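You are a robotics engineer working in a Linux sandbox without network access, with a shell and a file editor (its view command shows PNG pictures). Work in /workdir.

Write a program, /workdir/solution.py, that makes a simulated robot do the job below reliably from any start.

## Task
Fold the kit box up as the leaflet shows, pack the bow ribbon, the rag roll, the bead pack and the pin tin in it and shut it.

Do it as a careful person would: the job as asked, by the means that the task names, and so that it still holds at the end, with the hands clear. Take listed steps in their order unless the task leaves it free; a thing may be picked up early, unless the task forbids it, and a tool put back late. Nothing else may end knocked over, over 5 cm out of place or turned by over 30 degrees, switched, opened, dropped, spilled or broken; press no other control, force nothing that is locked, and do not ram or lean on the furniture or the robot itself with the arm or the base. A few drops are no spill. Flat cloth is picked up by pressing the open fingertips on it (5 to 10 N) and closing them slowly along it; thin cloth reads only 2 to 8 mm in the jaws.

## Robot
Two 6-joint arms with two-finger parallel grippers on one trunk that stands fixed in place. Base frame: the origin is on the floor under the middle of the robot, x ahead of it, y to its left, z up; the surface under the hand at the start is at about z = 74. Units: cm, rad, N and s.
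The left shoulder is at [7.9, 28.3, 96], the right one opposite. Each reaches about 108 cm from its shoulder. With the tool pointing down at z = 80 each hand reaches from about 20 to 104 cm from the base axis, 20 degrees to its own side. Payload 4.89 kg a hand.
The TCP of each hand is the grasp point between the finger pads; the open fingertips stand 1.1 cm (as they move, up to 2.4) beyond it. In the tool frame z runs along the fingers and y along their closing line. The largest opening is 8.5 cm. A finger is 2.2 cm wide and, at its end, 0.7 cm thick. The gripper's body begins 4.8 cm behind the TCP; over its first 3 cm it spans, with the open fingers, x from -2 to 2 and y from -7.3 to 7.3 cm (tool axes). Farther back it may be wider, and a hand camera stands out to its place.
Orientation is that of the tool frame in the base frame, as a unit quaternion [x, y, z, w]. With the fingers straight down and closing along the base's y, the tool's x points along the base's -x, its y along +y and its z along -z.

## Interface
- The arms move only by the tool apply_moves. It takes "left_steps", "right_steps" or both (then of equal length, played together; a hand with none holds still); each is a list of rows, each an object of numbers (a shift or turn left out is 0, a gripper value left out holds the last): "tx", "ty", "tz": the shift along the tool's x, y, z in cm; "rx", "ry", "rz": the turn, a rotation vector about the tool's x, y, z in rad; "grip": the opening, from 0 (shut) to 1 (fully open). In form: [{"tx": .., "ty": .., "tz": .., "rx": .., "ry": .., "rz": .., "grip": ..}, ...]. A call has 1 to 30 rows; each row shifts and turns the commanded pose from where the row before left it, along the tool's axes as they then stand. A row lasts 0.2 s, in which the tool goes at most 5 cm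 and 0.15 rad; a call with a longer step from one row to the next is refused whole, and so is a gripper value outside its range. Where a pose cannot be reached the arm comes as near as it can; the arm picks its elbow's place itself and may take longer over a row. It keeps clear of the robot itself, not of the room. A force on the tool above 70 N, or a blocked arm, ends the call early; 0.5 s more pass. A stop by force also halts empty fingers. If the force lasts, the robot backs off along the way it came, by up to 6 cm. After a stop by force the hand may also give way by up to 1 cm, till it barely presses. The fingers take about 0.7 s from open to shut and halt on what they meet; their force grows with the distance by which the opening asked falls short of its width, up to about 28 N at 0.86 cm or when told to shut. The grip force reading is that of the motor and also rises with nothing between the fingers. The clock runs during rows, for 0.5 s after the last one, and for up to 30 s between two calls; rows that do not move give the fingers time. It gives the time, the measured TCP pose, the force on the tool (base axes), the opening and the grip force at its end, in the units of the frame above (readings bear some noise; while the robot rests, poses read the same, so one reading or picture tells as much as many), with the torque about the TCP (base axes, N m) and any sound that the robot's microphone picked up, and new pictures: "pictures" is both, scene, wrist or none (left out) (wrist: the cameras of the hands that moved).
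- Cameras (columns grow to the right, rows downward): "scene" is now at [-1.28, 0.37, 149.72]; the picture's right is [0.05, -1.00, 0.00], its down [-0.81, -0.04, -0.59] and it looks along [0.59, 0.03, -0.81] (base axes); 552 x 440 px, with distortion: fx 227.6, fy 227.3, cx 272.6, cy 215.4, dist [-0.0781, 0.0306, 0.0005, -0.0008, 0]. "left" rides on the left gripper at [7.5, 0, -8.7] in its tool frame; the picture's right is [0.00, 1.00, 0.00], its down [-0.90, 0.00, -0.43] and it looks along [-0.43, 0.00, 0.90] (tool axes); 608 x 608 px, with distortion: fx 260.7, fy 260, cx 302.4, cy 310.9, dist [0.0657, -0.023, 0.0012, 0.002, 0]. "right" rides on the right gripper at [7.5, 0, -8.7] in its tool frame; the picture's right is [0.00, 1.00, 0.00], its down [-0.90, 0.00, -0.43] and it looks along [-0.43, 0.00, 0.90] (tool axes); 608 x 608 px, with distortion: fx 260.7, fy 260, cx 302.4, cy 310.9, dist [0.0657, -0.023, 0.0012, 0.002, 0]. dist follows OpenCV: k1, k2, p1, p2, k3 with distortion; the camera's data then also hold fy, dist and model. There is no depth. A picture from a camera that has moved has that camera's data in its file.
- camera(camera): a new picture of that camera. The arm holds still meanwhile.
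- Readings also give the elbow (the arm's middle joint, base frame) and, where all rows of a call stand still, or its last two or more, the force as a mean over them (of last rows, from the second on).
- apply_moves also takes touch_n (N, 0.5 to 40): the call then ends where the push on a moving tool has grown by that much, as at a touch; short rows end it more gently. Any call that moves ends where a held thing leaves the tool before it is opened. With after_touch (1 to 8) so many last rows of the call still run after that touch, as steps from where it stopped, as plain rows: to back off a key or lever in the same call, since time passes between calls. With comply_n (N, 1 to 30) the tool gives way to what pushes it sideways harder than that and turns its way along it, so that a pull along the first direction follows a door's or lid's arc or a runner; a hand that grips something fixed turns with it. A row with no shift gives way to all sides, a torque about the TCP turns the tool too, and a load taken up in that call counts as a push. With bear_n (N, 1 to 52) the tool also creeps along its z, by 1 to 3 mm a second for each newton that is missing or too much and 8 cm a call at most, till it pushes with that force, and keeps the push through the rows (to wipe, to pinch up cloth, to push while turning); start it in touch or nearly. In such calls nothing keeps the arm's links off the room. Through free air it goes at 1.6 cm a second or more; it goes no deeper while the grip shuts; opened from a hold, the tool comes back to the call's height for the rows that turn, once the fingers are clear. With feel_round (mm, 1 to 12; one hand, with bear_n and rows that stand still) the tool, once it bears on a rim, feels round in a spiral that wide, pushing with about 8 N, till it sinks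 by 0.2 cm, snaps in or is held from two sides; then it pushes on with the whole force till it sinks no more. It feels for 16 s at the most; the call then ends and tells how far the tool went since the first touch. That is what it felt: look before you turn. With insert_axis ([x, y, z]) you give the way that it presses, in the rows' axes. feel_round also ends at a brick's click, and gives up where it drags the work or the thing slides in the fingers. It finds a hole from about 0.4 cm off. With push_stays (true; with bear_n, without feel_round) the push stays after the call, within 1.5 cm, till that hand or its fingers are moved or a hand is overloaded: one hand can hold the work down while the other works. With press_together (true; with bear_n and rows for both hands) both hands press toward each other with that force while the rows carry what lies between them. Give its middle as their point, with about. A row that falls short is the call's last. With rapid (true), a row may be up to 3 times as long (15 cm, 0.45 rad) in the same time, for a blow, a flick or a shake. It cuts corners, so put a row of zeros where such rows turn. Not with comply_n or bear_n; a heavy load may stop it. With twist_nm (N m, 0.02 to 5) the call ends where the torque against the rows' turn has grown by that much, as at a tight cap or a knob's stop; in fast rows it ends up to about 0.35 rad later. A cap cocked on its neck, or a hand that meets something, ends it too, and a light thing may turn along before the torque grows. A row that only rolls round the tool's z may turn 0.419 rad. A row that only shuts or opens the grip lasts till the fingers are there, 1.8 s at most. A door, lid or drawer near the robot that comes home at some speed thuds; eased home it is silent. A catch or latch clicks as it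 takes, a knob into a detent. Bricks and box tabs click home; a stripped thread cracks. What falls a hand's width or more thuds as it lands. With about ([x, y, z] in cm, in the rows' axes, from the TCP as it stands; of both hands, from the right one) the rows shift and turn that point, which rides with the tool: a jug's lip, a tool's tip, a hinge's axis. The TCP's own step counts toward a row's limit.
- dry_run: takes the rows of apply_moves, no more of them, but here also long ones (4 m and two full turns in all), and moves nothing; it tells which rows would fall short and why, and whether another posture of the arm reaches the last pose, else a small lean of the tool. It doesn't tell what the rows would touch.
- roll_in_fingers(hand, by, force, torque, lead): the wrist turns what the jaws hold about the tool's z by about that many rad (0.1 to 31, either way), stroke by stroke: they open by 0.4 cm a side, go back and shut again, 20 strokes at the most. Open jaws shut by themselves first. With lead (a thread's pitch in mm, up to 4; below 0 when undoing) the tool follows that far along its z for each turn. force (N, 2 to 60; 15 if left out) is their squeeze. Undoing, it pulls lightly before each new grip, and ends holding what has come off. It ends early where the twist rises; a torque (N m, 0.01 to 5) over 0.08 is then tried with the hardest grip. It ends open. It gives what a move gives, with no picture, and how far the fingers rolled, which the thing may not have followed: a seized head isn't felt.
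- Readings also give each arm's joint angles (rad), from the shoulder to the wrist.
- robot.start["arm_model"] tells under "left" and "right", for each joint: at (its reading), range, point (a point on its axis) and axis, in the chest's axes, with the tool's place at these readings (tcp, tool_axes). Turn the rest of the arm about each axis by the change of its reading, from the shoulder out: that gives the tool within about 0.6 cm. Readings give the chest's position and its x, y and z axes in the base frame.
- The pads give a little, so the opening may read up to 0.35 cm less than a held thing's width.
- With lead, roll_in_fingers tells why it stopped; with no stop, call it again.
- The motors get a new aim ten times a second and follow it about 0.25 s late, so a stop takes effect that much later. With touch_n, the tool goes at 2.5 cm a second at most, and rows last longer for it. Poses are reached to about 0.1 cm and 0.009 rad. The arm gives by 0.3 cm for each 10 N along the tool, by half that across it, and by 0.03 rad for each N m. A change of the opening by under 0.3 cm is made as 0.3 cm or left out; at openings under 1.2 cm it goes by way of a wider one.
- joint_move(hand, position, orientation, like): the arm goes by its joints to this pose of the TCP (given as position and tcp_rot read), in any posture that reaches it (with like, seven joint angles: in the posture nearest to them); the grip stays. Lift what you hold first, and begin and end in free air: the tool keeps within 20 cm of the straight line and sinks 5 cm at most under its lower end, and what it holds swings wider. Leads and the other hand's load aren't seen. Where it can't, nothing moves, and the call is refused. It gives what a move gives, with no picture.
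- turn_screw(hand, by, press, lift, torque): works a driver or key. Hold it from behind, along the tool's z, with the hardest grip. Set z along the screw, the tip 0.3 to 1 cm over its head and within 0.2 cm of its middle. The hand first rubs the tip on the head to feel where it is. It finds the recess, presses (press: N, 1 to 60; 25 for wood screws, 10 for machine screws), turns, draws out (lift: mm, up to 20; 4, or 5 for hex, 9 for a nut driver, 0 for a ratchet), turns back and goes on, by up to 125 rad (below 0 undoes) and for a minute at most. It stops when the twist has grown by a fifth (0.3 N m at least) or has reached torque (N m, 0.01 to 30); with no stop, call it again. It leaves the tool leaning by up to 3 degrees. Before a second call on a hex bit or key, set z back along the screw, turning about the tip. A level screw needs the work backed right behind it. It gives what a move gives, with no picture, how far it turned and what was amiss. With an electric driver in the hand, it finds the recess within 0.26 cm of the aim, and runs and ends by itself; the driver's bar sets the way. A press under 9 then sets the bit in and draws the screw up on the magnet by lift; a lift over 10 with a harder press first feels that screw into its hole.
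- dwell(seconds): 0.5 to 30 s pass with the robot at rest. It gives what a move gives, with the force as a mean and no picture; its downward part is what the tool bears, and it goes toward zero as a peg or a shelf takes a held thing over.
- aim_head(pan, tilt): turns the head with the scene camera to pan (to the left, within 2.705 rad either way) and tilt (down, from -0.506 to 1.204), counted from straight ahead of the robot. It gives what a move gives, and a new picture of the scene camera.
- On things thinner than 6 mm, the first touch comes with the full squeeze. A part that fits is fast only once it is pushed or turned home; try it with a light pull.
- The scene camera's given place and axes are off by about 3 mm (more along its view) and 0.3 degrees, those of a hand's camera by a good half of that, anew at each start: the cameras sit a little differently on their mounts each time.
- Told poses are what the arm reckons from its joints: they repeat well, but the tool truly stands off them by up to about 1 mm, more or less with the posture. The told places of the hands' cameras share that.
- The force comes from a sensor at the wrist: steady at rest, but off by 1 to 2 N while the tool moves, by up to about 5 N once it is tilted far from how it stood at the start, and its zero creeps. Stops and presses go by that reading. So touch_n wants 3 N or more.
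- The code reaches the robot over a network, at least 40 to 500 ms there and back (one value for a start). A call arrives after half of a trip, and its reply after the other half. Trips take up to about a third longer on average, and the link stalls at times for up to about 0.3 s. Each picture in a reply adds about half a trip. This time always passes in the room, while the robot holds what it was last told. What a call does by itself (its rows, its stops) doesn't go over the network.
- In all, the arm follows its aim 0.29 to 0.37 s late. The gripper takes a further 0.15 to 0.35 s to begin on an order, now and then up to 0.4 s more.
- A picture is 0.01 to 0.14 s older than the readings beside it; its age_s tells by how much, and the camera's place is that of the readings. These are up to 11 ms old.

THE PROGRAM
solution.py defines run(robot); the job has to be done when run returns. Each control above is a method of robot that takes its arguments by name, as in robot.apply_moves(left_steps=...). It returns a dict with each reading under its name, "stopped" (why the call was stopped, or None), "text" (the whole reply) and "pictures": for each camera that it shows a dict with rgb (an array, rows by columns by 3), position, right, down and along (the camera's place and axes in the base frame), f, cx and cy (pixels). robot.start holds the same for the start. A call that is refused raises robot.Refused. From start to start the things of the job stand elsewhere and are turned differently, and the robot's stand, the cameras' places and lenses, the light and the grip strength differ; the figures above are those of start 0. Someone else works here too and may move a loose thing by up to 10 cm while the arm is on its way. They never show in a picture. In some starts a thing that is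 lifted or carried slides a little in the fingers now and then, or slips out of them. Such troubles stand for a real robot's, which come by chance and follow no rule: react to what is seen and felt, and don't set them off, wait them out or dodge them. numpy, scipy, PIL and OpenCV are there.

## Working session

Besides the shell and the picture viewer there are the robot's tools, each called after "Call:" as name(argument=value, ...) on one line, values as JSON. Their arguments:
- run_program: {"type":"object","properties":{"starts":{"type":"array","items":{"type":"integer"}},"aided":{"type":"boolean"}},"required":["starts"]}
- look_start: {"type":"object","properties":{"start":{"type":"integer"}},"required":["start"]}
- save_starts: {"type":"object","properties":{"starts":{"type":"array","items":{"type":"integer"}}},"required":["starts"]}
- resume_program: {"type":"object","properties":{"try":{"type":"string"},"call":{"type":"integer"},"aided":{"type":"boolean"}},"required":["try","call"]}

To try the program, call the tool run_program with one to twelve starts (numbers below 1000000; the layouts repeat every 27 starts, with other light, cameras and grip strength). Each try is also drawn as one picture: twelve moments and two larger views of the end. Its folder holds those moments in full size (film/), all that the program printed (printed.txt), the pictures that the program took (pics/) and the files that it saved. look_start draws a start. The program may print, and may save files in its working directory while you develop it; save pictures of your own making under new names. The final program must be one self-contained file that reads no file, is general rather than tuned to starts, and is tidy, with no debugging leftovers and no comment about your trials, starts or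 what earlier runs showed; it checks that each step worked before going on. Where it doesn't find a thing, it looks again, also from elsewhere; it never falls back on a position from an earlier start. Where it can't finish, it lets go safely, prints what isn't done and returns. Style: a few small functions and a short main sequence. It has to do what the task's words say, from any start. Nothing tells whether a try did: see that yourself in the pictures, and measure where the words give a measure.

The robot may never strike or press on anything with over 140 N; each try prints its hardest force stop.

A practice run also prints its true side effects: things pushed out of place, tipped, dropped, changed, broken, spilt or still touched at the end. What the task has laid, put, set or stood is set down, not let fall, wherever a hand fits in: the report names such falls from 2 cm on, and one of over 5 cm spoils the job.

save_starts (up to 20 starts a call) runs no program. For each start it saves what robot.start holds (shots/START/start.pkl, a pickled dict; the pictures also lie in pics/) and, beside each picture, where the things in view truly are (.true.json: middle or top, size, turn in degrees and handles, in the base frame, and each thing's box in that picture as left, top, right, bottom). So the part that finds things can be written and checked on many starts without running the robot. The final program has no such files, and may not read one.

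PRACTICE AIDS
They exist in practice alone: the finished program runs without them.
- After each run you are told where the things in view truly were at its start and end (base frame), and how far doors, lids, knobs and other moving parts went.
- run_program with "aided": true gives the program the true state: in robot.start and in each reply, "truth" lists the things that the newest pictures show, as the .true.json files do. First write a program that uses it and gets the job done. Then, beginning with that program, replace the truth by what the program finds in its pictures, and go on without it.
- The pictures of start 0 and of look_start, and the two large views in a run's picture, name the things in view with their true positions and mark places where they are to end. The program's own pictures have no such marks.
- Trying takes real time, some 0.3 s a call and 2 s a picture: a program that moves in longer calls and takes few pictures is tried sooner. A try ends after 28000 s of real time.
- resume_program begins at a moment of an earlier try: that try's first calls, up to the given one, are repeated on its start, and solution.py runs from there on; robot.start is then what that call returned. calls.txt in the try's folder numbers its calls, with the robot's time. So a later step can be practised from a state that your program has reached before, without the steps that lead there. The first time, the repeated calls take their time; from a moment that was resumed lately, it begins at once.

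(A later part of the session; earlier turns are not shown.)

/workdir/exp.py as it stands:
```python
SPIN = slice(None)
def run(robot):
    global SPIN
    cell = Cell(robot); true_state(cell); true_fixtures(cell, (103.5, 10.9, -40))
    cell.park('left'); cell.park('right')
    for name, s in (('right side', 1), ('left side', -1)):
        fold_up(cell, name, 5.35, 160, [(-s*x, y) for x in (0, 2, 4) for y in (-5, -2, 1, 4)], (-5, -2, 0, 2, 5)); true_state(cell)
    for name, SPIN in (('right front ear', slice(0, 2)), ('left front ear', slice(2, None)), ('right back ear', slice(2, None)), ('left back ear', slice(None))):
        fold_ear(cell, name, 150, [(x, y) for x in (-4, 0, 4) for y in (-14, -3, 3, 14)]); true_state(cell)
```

Call:
run_program(starts=[14], aided=true)

```text
start 14: the program ran to its end; ended at 294 s after 96 calls; force stops 0; side effects: none; picture: runs/023_start14/film.png
truly, at the start (base frame, cm): kit box middle [69.3, -9.6, 74.1], turned -134.0 degrees; bow ribbon middle [44.9, 9.8, 76.1], turned -54.0 degrees; kit box inside top [69.4, -9.7, 74.3], turned -134.0 degrees; rag roll middle [51.8, 14.8, 76.2], turned -54.0 degrees; bead pack middle [58.5, 19.6, 76.1], turned -54.0 degrees; pin tin middle [65.2, 24.4, 76.0], turned -54.0 degrees; kit box right front ear middle [52.0, -10.7, 74.1], turned to -0.0 degrees (shut 90.0, open 0.0); kit box right side middle [60.4, -18.8, 74.1], turned to -0.0 degrees (shut 90.0, open 0.0); kit box front wall middle [60.8, -1.4, 74.1], turned to -0.0 degrees (shut 90.0, open 0.0); kit box wall top middle [58.6, 0.7, 74.1], turned to -0.0 degrees (shut 90.0, open 0.0); kit box right back ear middle [68.9, -26.9, 74.1], turned to 0.0 degrees (shut 90.0, open 0.0); goods board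 middle [55.1, 17.1, 74.4], turned -54.0 degrees; kit box inner wall middle [56.5, 2.7, 74.1], turned to -0.0 degrees (shut 90.0, open 0.0); kit box back wall middle [77.8, -17.8, 74.1], turned to -0.0 degrees (shut 90.0, open 0.0); kit box left front ear middle [69.7, 7.8, 74.1], turned to -0.0 degrees (shut 90.0, open 0.0); kit box left side middle [78.2, -0.3, 74.1], turned to 0.0 degrees (shut 90.0, open 0.0)
truly, at the end (base frame, cm): kit box middle [72.5, -12.6, 74.2], turned -135.0 degrees; bow ribbon middle [44.9, 9.8, 76.1], turned -54.0 degrees; kit box inside top [72.6, -12.8, 74.3], turned -135.0 degrees; rag roll middle [51.8, 14.8, 76.2], turned -54.0 degrees; bead pack middle [58.5, 19.6, 76.1], turned -54.0 degrees; pin tin middle [65.2, 24.4, 76.0], turned -54.0 degrees; kit box left back ear middle [85.8, -13.2, 77.8], turned to 69.0 degrees (shut 90.0, open 0.0); kit box back wall middle [80.9, -21.0, 74.2], turned to 0.0 degrees (shut 90.0, open 0.0); kit box left lid wing middle [97.5, -20.8, 74.2], turned to 0.4 degrees (shut 90.0, open 0.0); kit box left side middle [80.5, -4.5, 76.5], turned to 61.6 degrees (shut 90.0, open 0.0); kit box lid middle [88.9, -28.9, 74.2], turned to -0.1 degrees (shut 90.0, open 0.0); kit box right back ear middle [72.2, -29.6, 75.8], turned to -3.6 degrees (shut 90.0, open 0.0); kit box right lid wing middle [80.9, -37.5, 74.2], turned to 0.6 degrees (shut 90.0, open 0.0); kit box lid flap middle [96.6, -36.6, 74.2], turned to 0.7 degrees (shut 90.0, open 0.0); kit box right side middle [64.0, -21.3, 75.9], turned to 42.0 degrees (shut 90.0, open 0.0); kit box left front ear middle [71.5, 2.3, 77.3], turned to 35.6 degrees (shut 90.0, open 0.0)
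truly, parts that move: kit box right front ear turns from 90 (shut) to 0 (open) degrees: -0 at the start, -28.1 to 172 on the way, 95 at the end; kit box right side turns from 90 (shut) to 0 (open) degrees: -0 at the start, -0 to 147.3 on the way, 42 at the end; kit box front wall turns from 90 (shut) to 0 (open) degrees: -0 at the start, -0 to 0.2 on the way, 0 at the end; kit box wall top turns from 90 (shut) to 0 (open) degrees: -0 at the start, -0.1 to 1.3 on the way, -0.1 at the end; kit box right back ear turns from 90 (shut) to 0 (open) degrees: 0 at the start, -28.1 to 0.1 on the way, -3.6 at the end; kit box inner wall turns from 90 (shut) to 0 (open) degrees: -0 at the start, -0 to 0.8 on the way, 0.1 at the end; kit box back wall turns from 90 (shut) to 0 (open) degrees: -0 at the start, -0.1 to 0.2 on the way, 0 at the end; kit box left front ear turns from 90 (shut) to 0 (open) degrees: -0 at the start, -24.3 to 84.9 on the way, 35.6 at the end
.1] -134.0 0
[95] over: left side=145.7 left front ear=-24.3 left back ear=-24.3 err [-0.36  0.08  0.74] F [-7.97 -2.69 10.4 ] gap 0.0 [69.5, -9.6, 74.1] -134.0 0
[101] rest: left side=78.4 left front ear=-10.0 left back ear=-10.1 err [0.01 0.02 0.09] F [-0.29 -0.14 -1.1 ] gap 0.0 [69.5, -9.6, 74.1] -134.0 0
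   ! right stopped in row 4 (right hand): the held thing left the tool; the commanded pose is now the measured one
   plan left room 2.5 (array([[ 0.99,  0.  , -0.14],
       [ 0.  , -1.  ,  0.  ],
       [-0.14,  0.  , -0.99]]), True) (array([-4, 14,  0]), 0, 10)
[142] over: right front ear=172.0 right side=40.0 err [-0.02  0.14  0.01] F [-2.73 -2.36  1.4 ] gap 0.0 [71.3, -8.6, 74.1] -140.0 0
[148] rest: right front ear=95.5 right side=44.7 err [ 0.07  0.13 -0.1 ] F [-0.06  0.5  -0.7 ] gap 0.0 [71.3, -8.6, 74.1] -140.0 0
   ! right stopped in row 3 (right hand): the held thing left the tool; the commanded pose is now the measured one
   plan left room 2.5 (array([[ 1.,  0.,  0.],
       [ 0., -1.,  0.],
       [ 0.,  0., -1.]]), False) (array([-4, 14,  0]), 0, 10)
[189] over: left front ear=84.9 left side=92.0 err [-0.08 -0.38  0.31] F [ -1.56 -28.46  10.7 ] gap 0.0 [73.1, -13.1, 74.1] -135.0 0
[196] rest: left front ear=41.8 left side=78.6 err [ 0.09  0.23 -0.07] F [ 0.09 -0.21 -0.7 ] gap 0.0 [73.0, -13.1, 74.2] -135.0 0
   ! right stopped in row 3 (right hand): the held thing left the tool; the commanded pose is now the measured one
   plan right room 2.5 (array([[ 1.,  0.,  0.],
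       [ 0., -1.,  0.],
       [ 0.,  0., -1.]]), False) (array([ -4, -14,   0]), 0, 10)
[235] over: right back ear=-3.4 right side=40.1 err [-0.04  0.03 -0.  ] F [-0.21  0.49  0.  ] gap 0.0 [72.6, -12.7, 74.2] -135.0 0
[242] rest: right back ear=-3.4 right side=40.1 err [-0.07 -0.08 -0.04] F [ 0.07  0.49 -0.3 ] gap 0.0 [72.6, -12.7, 74.2] -135.0 0
   ! left stopped in row 3 (left hand): the held thing left the tool; the commanded pose is now the measured one
   plan right room 2.5 (array([[ 0.98,  0.  , -0.21],
       [ 0.  , -1.  ,  0.  ],
       [-0.21,  0.  , -0.98]]), False) (array([ -4, -14,   0]), 0, 10)
[281] over: left back ear=146.9 left side=77.7 err [-0.05  0.03 -0.1 ] F [0.21 1.48 0.8 ] gap 0.0 [72.4, -12.7, 74.2] -135.0 0
[287] rest: left back ear=69.0 left side=61.6 err [-0.07 -0.01 -0.04] F [-0.28  0.85 -0.1 ] gap 0.0 [72.5, -12.6, 74.2] -135.0 0
   ! left stopped in row 3 (left hand): the held thing left the tool; the commanded pose is now the measured one
```

```bash
cd /workdir && ls && cat mk.sh && cat src/a_geom.py
```

```text
devutil.py
exp.py
lib.py
m1.png
m2.png
mk.sh
parts.py
pics
runs
shots
show_truth.py
solution.py
src
start0
t1.py
t2.py
cd /workdir && cat src/[a-c]_*.py src/dev.py exp.py > solution.py && python3 -m pyflakes solution.py 2>/dev/null; python3 -c "import ast;ast.parse(open('solution.py').read())"
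"""Fold the kit box, pack the four goods and shut the lid.

One hand pins the card to the table while the other sweeps a panel past its
place, so that it springs back to the wanted angle.  Units: cm, degrees, N.
"""
import itertools

import cv2
import numpy as np
from scipy import ndimage, sparse
from scipy.optimize import least_squares
from scipy.sparse.csgraph import dijkstra
from scipy.spatial import cKDTree
from scipy.spatial.distance import cdist
from scipy.spatial.transform import Rotation

X, Y, Z = np.eye(3)
TABLE = 74.0
SIDE = {'left': 1, 'right': -1}
OTHER = {'left': 'right', 'right': 'left'}


class Failed(Exception):
    """A step cannot be done."""


# ---------------------------------------------------------------- geometry

def sin(a):
    return np.sin(np.radians(a))


def cos(a):
    return np.cos(np.radians(a))


def unit(v):
    return v / np.linalg.norm(v, axis=-1, keepdims=True)


def rot(axis, angle):
    x, y, z = axis
    k = np.array([[0, -z, y], [z, 0, -x], [-y, x, 0]])
    return np.eye(3) + sin(angle) * k + (1 - cos(angle)) * k @ k


def heading(angle):
    return cos(angle) * X + sin(angle) * Y


def upright(x):
    """Tool axes with the fingers down and the camera toward x."""
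    return np.column_stack([x, np.cross(-Z, x), -Z])


def tip_length(gap):
    """How far the fingertips stand beyond the TCP."""
    return 0.96 * np.sqrt(5.715 ** 2 - (gap / 2 - 0.49) ** 2) - 3.042


def tip_corners(R, gap=0.0):
    half = gap / 2 + 0.5
    return np.array([[1.1, half, 0], [1.1, -half, 0], [-1.1, half, 0], [-1.1, -half, 0]]) @ R.T


def raised(pose, by):
    """A pose is (point between the fingertips, tool axes, opening)."""
    return pose[0] + by * Z, pose[1], pose[2]


def stack(poses):
    return tuple(np.array(part, float) for part in zip(*poses))


# ---------------------------------------------------------------- arm model

def shoulder(hand):
    return np.array([6.0, 42.0 * SIDE[hand], 96.0])


def wrist_axes(hand, tip, z, gap):
    """Wrist centre, normal of the arm's plane and axis of the fifth joint."""
    w = tip - (24.2 + tip_length(gap))[:, None] * z
    v = w - shoulder(hand)
    a = np.arctan2(v[:, 1], v[:, 0]) + np.arcsin(np.clip(13.4 * SIDE[hand] / np.hypot(v[:, 0], v[:, 1]), -1, 1))
    n = np.column_stack([-np.sin(a), np.cos(a), 0 * a])
    return w, n, unit(np.cross(z, n))


def wrist_roll(hand, tip, R, gap):
    e = wrist_axes(hand, tip, R[:, :, 2], gap)[2]
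    return np.arctan2((e * R[:, :, 1]).sum(1), -(e * R[:, :, 0]).sum(1))


# Spheres of the hand: x, y, z in the tool's axes, radius, and how y follows the opening.
FINGER = [(0, 0.3, 1.3, 0.8, 0.5), (0, 0.5, -0.3, 1.0, 0.5), (0, 1.3, -2.6, 1.5, 0.47),
          (0, 3.2, -4.6, 1.6, 0.33), (0, 5.0, -6.5, 1.6, 0.14), (0, 2.2, -9.0, 2.5, 0.25)]
HAND = np.array([(x, s * y, z, r, s * k) for x, y, z, r, k in FINGER for s in (1, -1)]
                + [(0, 0, -6.8, 2.4, 0), (8.5, 0, -10.2, 2.2, 0), (5.3, 0, -11.7, 1.4, 0), (-3.8, 0, -10.4, 2.4, 0)]
                + [(0, 0, z, 4.1, 0) for z in (-13, -16.5, -20, -24, -28)])
TIPS = 4
RADII = np.r_[HAND[:, 3], [4.3] * 6, [4.6] * 8, [6.2] * 9]


def arm_spheres(hand, poses):
    """Sphere centres from the fingertips to the shoulder, and the room left in the joints."""
    tip, R, gap = stack(poses)
    z, side, home = R[:, :, 2], SIDE[hand], shoulder(hand)
    local = np.repeat(HAND[None, :, :3], len(tip), 0)
    local[:, :, 1] += gap[:, None] * HAND[:, 4]
    local[:, :, 2] -= np.where(HAND[:, 2] > -5, 2.4, tip_length(gap)[:, None])
    w, n, e = wrist_axes(hand, tip, z, gap)
    inward = -side * n
    wrist = w - 10 * e - 12.7 * inward
    v = wrist - 0.7 * inward - home
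    far = np.linalg.norm(v, axis=1)
    along = np.clip((far ** 2 + 42.5 ** 2 - 39.2 ** 2) / (2 * far), -42.5, 42.5)
    elbow = home + unit(v) * along[:, None] + np.cross(unit(v), n) * np.sqrt(42.5 ** 2 - along ** 2)[:, None]
    links = [w - 6 * e, w - 11.5 * e] + [wrist + k * inward for k in (8.5, 4, 0, -2)]
    links += [wrist + (elbow - wrist) * t for t in np.linspace(0.12, 0.88, 8)]
    links += [elbow, elbow + 7 * inward] + [elbow + (home - elbow) * t + 13.8 * inward for t in np.linspace(0, 1, 6)]
    links.append(home + 0 * w)
    centres = np.concatenate([tip[:, None] + local @ R.transpose(0, 2, 1), np.stack(links, 1)], 1)
    roll = np.abs(wrist_roll(hand, tip, R, gap))
    return centres, np.min([81.0 - far, far - 17, 20 * (2.98 - roll)], 0)


def apart(a, b, ra=RADII, rb=RADII):
    """Least distance between two sets of spheres, each for several poses."""
    gaps = cdist(a.reshape(-1, 3), b.reshape(-1, 3)) - np.tile(ra, len(a))[:, None] - np.tile(rb, len(b))
    return gaps.min()


def blend(hand, a, b):
    """Poses from a to b on a straight line, rolling the wrist the way that its joint allows."""
    tip, R, gap = stack([a, b])
    roll = wrist_roll(hand, tip, R, gap)
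    turn = abs(roll[1] - roll[0]) + np.linalg.norm(R[1, :, 2] - R[0, :, 2])
    t = np.linspace(0, 1, 2 + int(max(np.linalg.norm(tip[1] - tip[0]) / 3.3, turn / 0.1)))
    tips = tip[0] + np.outer(t, tip[1] - tip[0])
    z = unit(R[0, :, 2] + np.outer(t, R[1, :, 2] - R[0, :, 2]))
    gaps = np.full(len(t), gap[1])
    back = -wrist_axes(hand, tips, z, gaps)[2]
    f = (roll[0] + t * (roll[1] - roll[0]))[:, None]
    x = np.cos(f) * back + np.sin(f) * np.cross(z, back)
    return list(zip(tips, np.stack([x, np.cross(z, x), z], 2), gaps))[1:-1] + [b]


# ---------------------------------------------------------------- the box

def box_panels():
    """name: (parent, point on the crease, way from the crease, outline), all on the flat blank."""
    def strip(half, y0, y1):
        return [(-half, y0), (-half, y1), (half, y1), (half, y0)]
    panels = {'base': (None, (0, 0), Y, strip(10.15, -9.16, 9.16)),
              'front': ('base', (0, -9.16), -Y, strip(10, -9.16, -14.46)),
              'top': ('front', (0, -14.46), -Y, strip(10, -14.46, -15.14)),
              'inner': ('top', (0, -15.14), -Y, strip(9.85, -15.14, -20.35)),
              'back': ('base', (0, 9.16), Y, strip(10, 9.16, 14.45)),
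              'lid': ('back', (0, 14.45), Y, strip(9.7, 14.45, 31.75)),
              'flap': ('lid', (0, 31.75), Y, [(-9.3, 31.75), (-8.2, 36.25), (8.2, 36.25), (9.3, 31.75)])}
    wing = [(9.7, 15), (12.3, 17), (13.7, 19), (14.2, 20.5), (14.2, 29.3), (9.7, 31)]
    ear = [(10.4, 8.82), (10.4, 14.7), (14.4, 14.7), (15.4, 12.7), (15.4, 8.82)]
    for name, s in (('left', -1), ('right', 1)):
        panels[name + ' side'] = ('base', (10.15 * s, 0), s * X, [(x * s, y) for x, y in (
            (10.15, -8.82), (15.5, -8.82), (15.5, 8.82), (10.15, 8.82))])
        panels[name + ' wing'] = ('lid', (9.7 * s, 24.5), s * X, [(x * s, y) for x, y in wing])
        for end, t in (('front', -1), ('back', 1)):
            panels[f'{name} {end} ear'] = (name + ' side', (12.9 * s, 8.82 * t), t * Y, [(x * s, y * t) for x, y in ear])
    return {name: (parent, np.r_[crease, 0.15], way, np.c_[outline, np.full(len(outline), 0.15)])
            for name, (parent, crease, way, outline) in panels.items()}


PANELS = box_panels()


def folded(name, angles):
    """Turn and shift that take a panel from the flat blank to its place in the box frame."""
    parent, crease, way, _ = PANELS[name]
    if parent is None:
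        return np.eye(3), np.zeros(3)
    R, t = folded(parent, angles)
    turn = rot(np.cross(way, Z), angles[name])
    return R @ turn, R @ (crease - turn @ crease) + t


def on_panel(name, angles, points):
    R, t = folded(name, angles)
    return points @ R.T + t


def trace(outline, step):
    """Points along an open polyline."""
    return np.concatenate([np.linspace(a, b, 2 + int(np.linalg.norm(b - a) / step))
                           for a, b in zip(outline, outline[1:])])


def card_cloud(angles, skip=()):
    """Points on the panels that stand off the table."""
    points = [np.full((1, 3), -99.0)]
    for name, (_, _, _, outline) in PANELS.items():
        if name not in skip:
            middle = outline.mean(0)
            rings = [middle + k * (trace(np.r_[outline, outline[:1]], 0.7) - middle) for k in (1, 0.66, 0.33)]
            points.append(on_panel(name, angles, np.concatenate(rings)))
    points = np.concatenate(points)
    return points[np.abs(points[:, 2]) > 0.8]
```

```bash
cd /workdir && cat src/b_rig.py src/c_fold.py src/dev.py exp.py
```

```text
# ---------------------------------------------------------------- the robot and what it knows

class Cell:
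    """The robot with its commanded poses, the box's state and the things to keep clear of."""

    def __init__(self, robot):
        self.robot, self.reply = robot, robot.start
        self.aim = {hand: self.measured(hand) for hand in SIDE}
        self.origin, self.yaw = np.array([0, 0, TABLE]), 0.0
        self.angles = dict.fromkeys(PANELS, 0.0)
        self.fixtures = np.zeros((1, 3))

    def measured(self, hand):
        R = Rotation.from_quat(self.reply[hand + '_tcp_rot']).as_matrix()
        gap = float(np.clip(self.reply[hand + '_finger_gap'], 0, 8.5))
        return self.reply[hand + '_position'] + tip_length(gap) * R[:, 2], R, gap

    def force(self, hand):
        return np.array(self.reply[hand + '_wrist_force'], float)

    def place(self, points):
        """Box frame to base frame."""
        return points @ rot(Z, self.yaw).T + self.origin

    def world(self, poses):
        B = rot(Z, self.yaw)
        return [(B @ tip + self.origin, B @ R, gap) for tip, R, gap in poses]

    def rows(self, hand, poses, step):
        rows = []
        for (tip0, R0, gap0), (tip1, R1, gap1) in zip([self.aim[hand]] + poses, poses):
            shift = tip1 - tip_length(gap1) * R1[:, 2] - tip0 + tip_length(gap0) * R0[:, 2]
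            turn = Rotation.from_matrix(R0.T @ R1).as_rotvec()
            n = 1 + int(max(np.linalg.norm(shift) / step, np.linalg.norm(turn) / 0.145))
            for i in range(n):
                axes = R0 @ Rotation.from_rotvec(turn * i / n).as_matrix()
                values = np.r_[axes.T @ shift / n, turn / n, gap1 / 8.5]
                rows.append(dict(zip(('tx', 'ty', 'tz', 'rx', 'ry', 'rz', 'grip'), map(float, values))))
        return rows

    def move(self, hand, poses, step=4.5, **options):
        """Go through poses of the base frame; tells whether the last one was reached."""
        rows = self.rows(hand, poses, step)
        for i in range(0, len(rows), 30):
            self.reply = self.robot.apply_moves(**{hand + '_steps': rows[i:i + 30]}, **options)
            done = not self.reply['stopped'] and 'out of reach' not in self.reply['text']
            if not done:
                break
        note(self, hand, done, options)
        if done and 'bear_n' not in options:
            self.aim[hand] = poses[-1]
        else:
            tip, R, gap = self.measured(hand)
            self.aim[hand] = tip + (tip_length(poses[-1][2]) - tip_length(gap)) * R[:, 2], R, poses[-1][2]
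        return done

    def work(self, hand, poses, step=4.5, **options):
        """Go through poses of the box frame, all the way."""
        if not self.move(hand, self.world(poses), step, **options):
            raise Failed(f'the {hand} arm was stopped: {self.reply["stopped"] or "out of reach"}')

    def obstacles(self, skip=()):
        return cKDTree(np.r_[self.fixtures, self.place(card_cloud(self.angles, skip))])

    def room(self, hand, poses, obstacles):
        """Spheres of the arm at these poses, and for each pose the least margin to things and joint ends."""
        centres, joints = arm_spheres(hand, poses)
        things = obstacles.query(centres[:, :35], distance_upper_bound=12)[0] - RADII[:35]
        things[:, :TIPS] += 1.0
        table = centres[:, TIPS:, 2] - RADII[TIPS:] - TABLE
        own = np.linalg.norm(centres[:, :23, None] - centres[:, None, 38:], axis=3) - RADII[:23, None] - RADII[38:]
        return centres, np.min([joints, things.min(1), table.min(1), own.min((1, 2)) - 1], 0)

    def travel(self, hand, goal):
        """Go to a pose of the base frame through free air, round the other arm if need be."""
        start, obstacles = self.aim[hand], self.obstacles()
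        other = arm_spheres(OTHER[hand], [self.aim[OTHER[hand]]])[0]

        def clearance(path):
            centres, room = self.room(hand, path, obstacles)
            return min(room.min(), apart(centres, other) - 1)
        wanted = min(1.5, clearance([start]), clearance([goal])) - 0.2
        middle, best = (start[0] + goal[0]) / 2, (-np.inf, None)
        back = unit((shoulder(hand) - middle) * [1, 1, 0])
        detours = [[]] + [[(middle + up * Z + near * back + aside * SIDE[hand] * np.cross(back, Z), R, goal[2])]
                          for aside in (0, 12, 24, -12) for near in (0, 12, -12, 24) for up in (0, 8, 16)
                          for R in (goal[1], start[1])]
        for via in detours:
            stops = [start] + via + [goal]
            path = [pose for a, b in zip(stops, stops[1:]) for pose in blend(hand, a, b)]
            best = max(best, (clearance(path), path), key=lambda item: item[0])
            if best[0] >= wanted:
                break
        if best[0] < min(wanted, 0) - 0.5:
            raise Failed(f'no free way for the {hand} arm')
        if not self.move(hand, best[1]):
            raise Failed(f'the {hand} arm was stopped on its way')

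    def park(self, hand):
        """Swing an arm aside, clear of the box and of the other arm."""
        way = (self.origin - shoulder(hand)) * [1, 1, 0]
        way = rot(Z, 42 * SIDE[hand]) @ unit(way)
        tip = shoulder(hand) + 48 * way + 8 * Z
        self.travel(hand, (tip, upright(-way), self.aim[hand][2]))

    def plan(self, jobs, pins=None, skip=(), fits=lambda job, pin: True):
        """Choose a hand, its path and the other hand's pin with the most room all round.

        jobs and pins are lists of (cost, poses in the box frame, ...).
        """
        def ranked(hand, options, obstacles):
            paths = [self.world(option[1]) for option in options]
            centres, room = self.room(hand, sum(paths, []), obstacles)
            cuts = np.cumsum([len(path) for path in paths])[:-1]
            rated = [(min(r.min(), 2.5) - option[0], r.min(), c[:, :35], option)
                     for option, c, r in zip(options, np.split(centres, cuts), np.split(room, cuts))]
            return sorted(rated, key=lambda item: -item[0])
        best, soft, hard = (-np.inf,), self.obstacles(skip), self.obstacles()
        for hand in SIDE:
            holds = ranked(OTHER[hand], pins, hard)[:150] if pins else []
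            for score, room, centres, job in ranked(hand, jobs, soft)[:80]:
                if not pins and score > best[0]:
                    best = score, room, hand, job, None
                for pin_score, pin_room, pin_centres, pin in holds:
                    least = min(room, pin_room, 2.5)
                    if least - job[0] - pin[0] > best[0] and fits(job, pin):
                        least = min(least, apart(centres, pin_centres, RADII[:35], RADII[:35]) - 0.5)
                        best = max(best, (least - job[0] - pin[0], least, hand, job, pin), key=lambda item: item[0])
        print('   plan', best[2], 'room %.1f' % best[1], best[3][2:], best[4] and best[4][2:])
        if best[1] < -0.3:
            raise Failed('no way to place the hands')
        return best[2:]


# ---------------------------------------------------------------- folding

def pin_options(spots, gaps=(8.0,)):
    """Open fingertips on the card, leaning about their closing line with the camera on top."""
    options = []
    for (x, y), way, lean, gap in itertools.product(spots, range(0, 360, 30), (10, 25, 38), gaps):
        R = rot(np.cross(Z, heading(way)), lean) @ upright(-heading(way))
        pose = np.array([x, y, 0.3 + 1.1 * sin(lean)]) - 1.1 * cos(lean) * heading(way), R, gap
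        options.append((lean / 100 + (8 - gap) / 10, [pose, raised(pose, 7)], np.array([x, y, 0]), way, lean))
    return options


def press(cell, hand, pose, force=40):
    """Pin the card; the push stays while the other hand works."""
    cell.travel(hand, cell.world([raised(pose, 7)])[0])
    cell.work(hand, [raised(pose, 1.5), raised(pose, 0.05)], step=2)
    down = [float(v) for v in pose[1].T @ -Z]
    cell.move(hand, [cell.aim[hand]] * 8, bear_n=force, push_stays=True, insert_axis=down)


def release(cell, hand, by=7):
    cell.move(hand, [raised(cell.aim[hand], 1.5), raised(cell.aim[hand], by)], step=2)


def pusher(u, camera, sideways, outward=0.0):
    """Axes of shut fingers that push against u with their narrow side."""
    return rot(np.cross(Z, u), outward) @ rot(u, -sideways) @ upright(camera * u)


def leading(point, R, u, normal=np.zeros(3)):
    """Shut fingers with their low leading corner at point and no corner beyond the face there."""
    corners = tip_corners(R)
    reach = corners @ (u + Z)
    corner = corners[reach < reach.min() + 0.02].mean(0)
    return point - corner + normal * max(0, ((corner - corners) @ normal).max()), R, 0.0


def sweep(crease, u, length, depth, angles, camera, sideways, outward, bite=0.25):
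    """Poses that push a panel to these angles, the fingertips depth beyond its edge."""
    poses = []
    for angle in angles:
        along, normal = cos(angle) * u + sin(angle) * Z, sin(angle) * u - cos(angle) * Z
        lean = outward * np.clip((angle - 30) / 60, 0, 1)
        R = pusher(u, camera, sideways, lean)
        if angle + lean < 90:
            edge = crease + length * along + 0.15 * normal - np.interp(angle, [30, 70], [bite, 0.3 * bite]) * u
            poses.append(leading(edge + depth * R[:, 2] / cos(sideways) * 0 - depth * (cos(lean) * Z + sin(lean) * u), R, u))
        else:
            poses.append(leading(crease + (length - depth - 0.1) * along + 0.1 * normal, R, u, normal))
    return poses


def lift_edge(cell, hand, crease, u, length, R, top, push):
    """Push the fingers against a flat panel's edge and carry it up by friction; tells whether it came along."""
    def at(r, z):
        return leading(crease * [1, 1, 0] + r * u + z * Z, R, u)

    def pushing():
        return (cell.force(hand) - idle) @ rot(Z, cell.yaw) @ u
    cell.work(hand, [at(length + 0.8, 1.5), at(length + 0.8, 0.1)] + [at(length + 0.8, 0.1)] * 2, step=2)
    idle, bite = cell.force(hand), 0.2
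    for _ in range(6):
        cell.work(hand, [at(length - bite, -0.25)] * 2, step=0.4)
        if pushing() > push - 2:
            break
        bite += min(0.45, (push - pushing()) / 30)
    f0 = pushing()
    cell.work(hand, [at(length * cos(a) + 0.15 * sin(a) - bite, length * sin(a) - 0.25) for a in np.linspace(0, top, 13)])
    held = pushing() > 2.5
    print('   lift bite %.2f f %.1f -> %.1f' % (bite, f0, pushing()))
    cell.work(hand, [at(length + 0.8, length * sin(top))])
    return held


def fold_up(cell, name, length, over, spots, places):
    """Fold a wall, wing or flap past upright, to over degrees."""
    _, middle, u, _ = PANELS[name]
    across = np.cross(Z, u)
    jobs = []
    for t, camera, sideways, outward in itertools.product(places, (1, -1), (-28, -14, 0, 14, 28), (0, 15, 30)):
        style = camera, sideways, outward
        path = sweep(middle + t * across, u, length + 0.3, 0.3, (0, 60), *style) + sweep(middle + t * across, u, length, 0.9, (110, over), *style)
        jobs.append((abs(sideways) / 60 + abs(t) / 20 + (30 - outward) / 150, path + [raised(path[0], 7), raised(path[1], 6)], middle + t * across, style))
    family = [n for n in PANELS if name in (n, PANELS[n][0])]
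    flat, cell.angles[name] = cell.angles[name], 150
    hand, (_, path, crease, style), (_, (hold, _), *_) = cell.plan(
        jobs, pin_options(spots), family, lambda job, pin: abs((job[2] - pin[2]) @ across) <= 4.5)
    cell.angles[name] = flat
    cell.park(hand)
    press(cell, OTHER[hand], hold)
    cell.travel(hand, cell.world([path[-2]])[0])
    for push in (16, 20, 23):
        if lift_edge(cell, hand, crease, u, length, pusher(u, *style[:2]), 36, push):
            break
    report(cell, hand, 'lifted', name)
    path = sweep(crease, u, length, 0.9, np.linspace(12, over, 26), *style)
    cell.work(hand, [(path[0][0] + 0.9 * u, *path[0][1:]), path[0]], step=0.8)
    cell.work(hand, path)
    report(cell, hand, 'over', name, *family)
    cell.work(hand, sweep(crease, u, length, 0.9, np.linspace(over, 70, 10), *style))
    cell.angles[name] = 90
    release(cell, hand)
    report(cell, hand, 'rest', name, *family)
    release(cell, OTHER[hand])
    cell.park(OTHER[hand])


def ear_path(name, angles, turns, R, spin, height=1.0, off=0.15):
    """Shut fingers on the outside of an ear; with spin they turn with it."""
    _, crease, way, _ = PANELS[name]
    corner = np.array([10.15 * np.sign(crease[0]), crease[1], 0])
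    out = np.sign(crease[0]) * X
    shaft = np.array([[a * x, b * y, z] for x, y, z in ((1.1, 0.5, 0), (1.1, 1.2, -0.8), (1.1, 1.2, -3.8))
                      for a in (1, -1) for b in (1, -1)])
    poses = []
    for turn in turns:
        about = rot(np.cross(out, way), turn)
        axes = about @ R if spin else R
        points = shaft @ axes.T
        lift = height - points[:, 2].min()
        normal = about @ out
        poses.append((corner + 4.3 * about @ way + normal * (off - (points @ normal).min()) + lift * Z, axes, 0.0))
    return poses


def fold_ear(cell, name, over, spots):
    _, crease, way, _ = PANELS[name]
    out, start = np.sign(crease[0]) * X, cell.angles[name]
    styles = [(0.0, pusher(out, camera, 0, 8), True) for camera in (1, -1)]
    styles += [(0.3 + lean / 30, rot(np.cross(Z, heading(a)), lean) @ upright(heading(b)), False)
               for lean in (0, 12) for a in range(0, 360 if lean else 1, 45) for b in range(0, 360, 90)]
    jobs = []
    for cost, R, spin in styles[SPIN]:
        path = ear_path(name, cell.angles, np.linspace(start - 12, over, 7), R, spin)
        jobs.append((cost, path + [raised(path[0], 7), raised(path[3], 7)], R, spin))
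    cell.angles[name] = 120
    hand, (_, path, R, spin), (_, (hold, _), *_) = cell.plan(jobs, pin_options(spots, (8.0, 5.0)), [name, PANELS[name][0]])
    cell.angles[name] = start
    cell.park(hand)
    press(cell, OTHER[hand], hold, 25)
    cell.travel(hand, cell.world([path[-2]])[0])
    cell.work(hand, path[:1], step=2)
    cell.work(hand, ear_path(name, cell.angles, np.linspace(start - 12, over, 29), R, spin))
    report(cell, hand, 'over', name, PANELS[name][0])
    cell.work(hand, ear_path(name, cell.angles, np.linspace(over, 60, 14), R, spin))
    cell.angles[name] = 88
    release(cell, hand)
    report(cell, hand, 'rest', name, PANELS[name][0])
    release(cell, OTHER[hand])
    cell.park(OTHER[hand])


# ---------------------------------------------------------------- DEV
np.set_printoptions(precision=2, suppress=True, linewidth=200)
TRUE = {}
TNAME = {'front': 'front wall', 'top': 'wall top', 'inner': 'inner wall', 'back': 'back wall', 'flap': 'lid flap', 'left wing': 'left lid wing', 'right wing': 'right lid wing'}
def absorb(reply):
    tr = reply.get('truth') or []
    if isinstance(tr, dict): tr = tr.get('things', [])
    new = {t['name']: t for t in tr}; TRUE.update(new); return new
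def note(cell, hand, done, options):
    absorb(cell.reply)
    extra = [l for l in cell.reply['text'].split('\n') if not l.startswith(('time', 'left_', 'right_', 'chest', 'head', 'left joints', 'right joints')) and 'changed by as much' not in l]
    if extra and ('bear_n' not in options or not done): print('   !', hand, ' | '.join(extra)[:300])
def report(cell, hand, tag, *names):
    new = absorb(cell.robot.camera(camera=hand)); B = rot(Z, cell.yaw)
    if any('kit box ' + TNAME.get(n, n) not in new for n in names): new.update(absorb(cell.robot.camera(camera=OTHER[hand])))
    print(f"[{cell.reply['time']:.0f}] {tag}:", ' '.join(f"{n}={new['kit box ' + TNAME.get(n, n)]['now']}" for n in dict.fromkeys(names) if 'kit box ' + TNAME.get(n, n) in new),
          'err', (cell.measured(hand)[0] - cell.aim[hand][0]) @ B, 'F', cell.force(hand) @ B, 'gap', cell.reply[hand + '_finger_gap'], *([new['kit box'][k] for k in ('centre', 'yaw', 'tilt')] if 'kit box' in new else []))
def true_state(cell):
    absorb(cell.reply)
    b = TRUE['kit box']; cell.origin = np.array(b['centre'][:2] + [TABLE]); cell.yaw = b['yaw']
    for n in PANELS:
        t = TRUE.get('kit box ' + TNAME.get(n, n))
        if t: cell.angles[n] = t['now']
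def true_fixtures(cell, leaflet):
    pts = [np.array([[16, y, z] for y in range(-58, 59, 2) for z in (72, 76, 80)], float)]
    for n in ('goods board', 'bow ribbon', 'rag roll', 'bead pack', 'pin tin'):
        if n in TRUE:
            t = TRUE[n]; s = t['size']
            pts.append(np.array([[a, b, s[2] / 2] for a in np.linspace(-s[0] / 2, s[0] / 2, 12) for b in np.linspace(-s[1] / 2, s[1] / 2, 30)]) @ rot(Z, t['yaw']).T + t['centre'])
    x, y, yaw = leaflet
    pts.append(np.array([[a, s * 9.65 * (1 - z / 26.5), z] for a in np.linspace(-21, 21, 22) for z in np.linspace(0, 26.5, 15) for s in (1, -1)]) @ rot(Z, yaw).T + [x, y, TABLE])
    cell.fixtures = np.concatenate(pts)
SPIN = slice(None)
def run(robot):
    global SPIN
    cell = Cell(robot); true_state(cell); true_fixtures(cell, (103.5, 10.9, -40))
    cell.park('left'); cell.park('right')
    for name, s in (('right side', 1), ('left side', -1)):
        fold_up(cell, name, 5.35, 160, [(-s*x, y) for x in (0, 2, 4) for y in (-5, -2, 1, 4)], (-5, -2, 0, 2, 5)); true_state(cell)
    for name, SPIN in (('right front ear', slice(0, 2)), ('left front ear', slice(2, None)), ('right back ear', slice(2, None)), ('left back ear', slice(None))):
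        fold_ear(cell, name, 150, [(x, y) for x in (-4, 0, 4) for y in (-14, -3, 3, 14)]); true_state(cell)
```

```bash
cd /workdir && d=$(ls -d runs/* | tail -1); echo $d; ls $d $d/film; cat $d/printed.txt | cut -c1-260 | head -120
```

```text
runs/023_start14
runs/023_start14:
calls.txt
film
film.png
pics
printed.txt
solution.py

runs/023_start14/film:
00_0s.png
01_22s.png
02_43s.png
03_56s.png
04_78s.png
05_101s.png
06_122s.png
07_150s.png
08_182s.png
09_205s.png
10_249s.png
11_294s.png
   plan right room 2.5 (array([10.15,  0.  ,  0.15]), (1, 0, 30)) (array([0, 4, 0]), 30, 10)
   lift bite 0.64 f 14.6 -> 13.7
[34] lifted: right side=13.4 err [ 0.02 -0.01  0.05] F [-0.14  0.14  0.2 ] gap 0.0 [69.4, -9.6, 74.1] -134.0 0
[43] over: right side=147.3 right front ear=-28.1 right back ear=-28.1 err [ 0.17 -0.01  0.61] F [ 8.73 -1.99 13.3 ] gap 0.0 [69.4, -9.6, 74.1] -134.0 0
[49] rest: right side=79.1 right front ear=-11.4 right back ear=-11.4 err [ 0.   -0.04 -0.01] F [-0.14  0.29  0.4 ] gap 0.0 [69.4, -9.6, 74.1] -134.0 0
   ! left stopped in row 2 (left hand): the held thing left the tool; the commanded pose is now the measured one
   plan left room 2.5 (array([-10.15,   0.  ,   0.15]), (1, 0, 30)) (array([0, 4, 0]), 150, 10)
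   lift bite 0.76 f 14.5 -> 12.7
[86] lifted: left side=13.6 err [0.09 0.08 0.04] F [ 0.07  0.07 -0.1 ] gap 0.0 [69.5, -9.6, 74.1] -134.0 0
[95] over: left side=145.7 left front ear=-24.3 left back ear=-24.3 err [-0.36  0.08  0.74] F [-7.97 -2.69 10.4 ] gap 0.0 [69.5, -9.6, 74.1] -134.0 0
[101] rest: left side=78.4 left front ear=-10.0 left back ear=-10.1 err [0.01 0.02 0.09] F [-0.29 -0.14 -1.1 ] gap 0.0 [69.5, -9.6, 74.1] -134.0 0
   ! right stopped in row 4 (right hand): the held thing left the tool; the commanded pose is now the measured one
   plan left room 2.5 (array([[ 0.99,  0.  , -0.14],
       [ 0.  , -1.  ,  0.  ],
       [-0.14,  0.  , -0.99]]), True) (array([-4, 14,  0]), 0, 10)
[142] over: right front ear=172.0 right side=40.0 err [-0.02  0.14  0.01] F [-2.73 -2.36  1.4 ] gap 0.0 [71.3, -8.6, 74.1] -140.0 0
[148] rest: right front ear=95.5 right side=44.7 err [ 0.07  0.13 -0.1 ] F [-0.06  0.5  -0.7 ] gap 0.0 [71.3, -8.6, 74.1] -140.0 0
   ! right stopped in row 3 (right hand): the held thing left the tool; the commanded pose is now the measured one
   plan left room 2.5 (array([[ 1.,  0.,  0.],
       [ 0., -1.,  0.],
       [ 0.,  0., -1.]]), False) (array([-4, 14,  0]), 0, 10)
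[189] over: left front ear=84.9 left side=92.0 err [-0.08 -0.38  0.31] F [ -1.56 -28.46  10.7 ] gap 0.0 [73.1, -13.1, 74.1] -135.0 0
[196] rest: left front ear=41.8 left side=78.6 err [ 0.09  0.23 -0.07] F [ 0.09 -0.21 -0.7 ] gap 0.0 [73.0, -13.1, 74.2] -135.0 0
   ! right stopped in row 3 (right hand): the held thing left the tool; the commanded pose is now the measured one
   plan right room 2.5 (array([[ 1.,  0.,  0.],
       [ 0., -1.,  0.],
       [ 0.,  0., -1.]]), False) (array([ -4, -14,   0]), 0, 10)
[235] over: right back ear=-3.4 right side=40.1 err [-0.04  0.03 -0.  ] F [-0.21  0.49  0.  ] gap 0.0 [72.6, -12.7, 74.2] -135.0 0
[242] rest: right back ear=-3.4 right side=40.1 err [-0.07 -0.08 -0.04] F [ 0.07  0.49 -0.3 ] gap 0.0 [72.6, -12.7, 74.2] -135.0 0
   ! left stopped in row 3 (left hand): the held thing left the tool; the commanded pose is now the measured one
   plan right room 2.5 (array([[ 0.98,  0.  , -0.21],
       [ 0.  , -1.  ,  0.  ],
       [-0.21,  0.  , -0.98]]), False) (array([ -4, -14,   0]), 0, 10)
[281] over: left back ear=146.9 left side=77.7 err [-0.05  0.03 -0.1 ] F [0.21 1.48 0.8 ] gap 0.0 [72.4, -12.7, 74.2] -135.0 0
[287] rest: left back ear=69.0 left side=61.6 err [-0.07 -0.01 -0.04] F [-0.28  0.85 -0.1 ] gap 0.0 [72.5, -12.6, 74.2] -135.0 0
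   ! left stopped in row 3 (left hand): the held thing left the tool; the commanded pose is now the measured one
```

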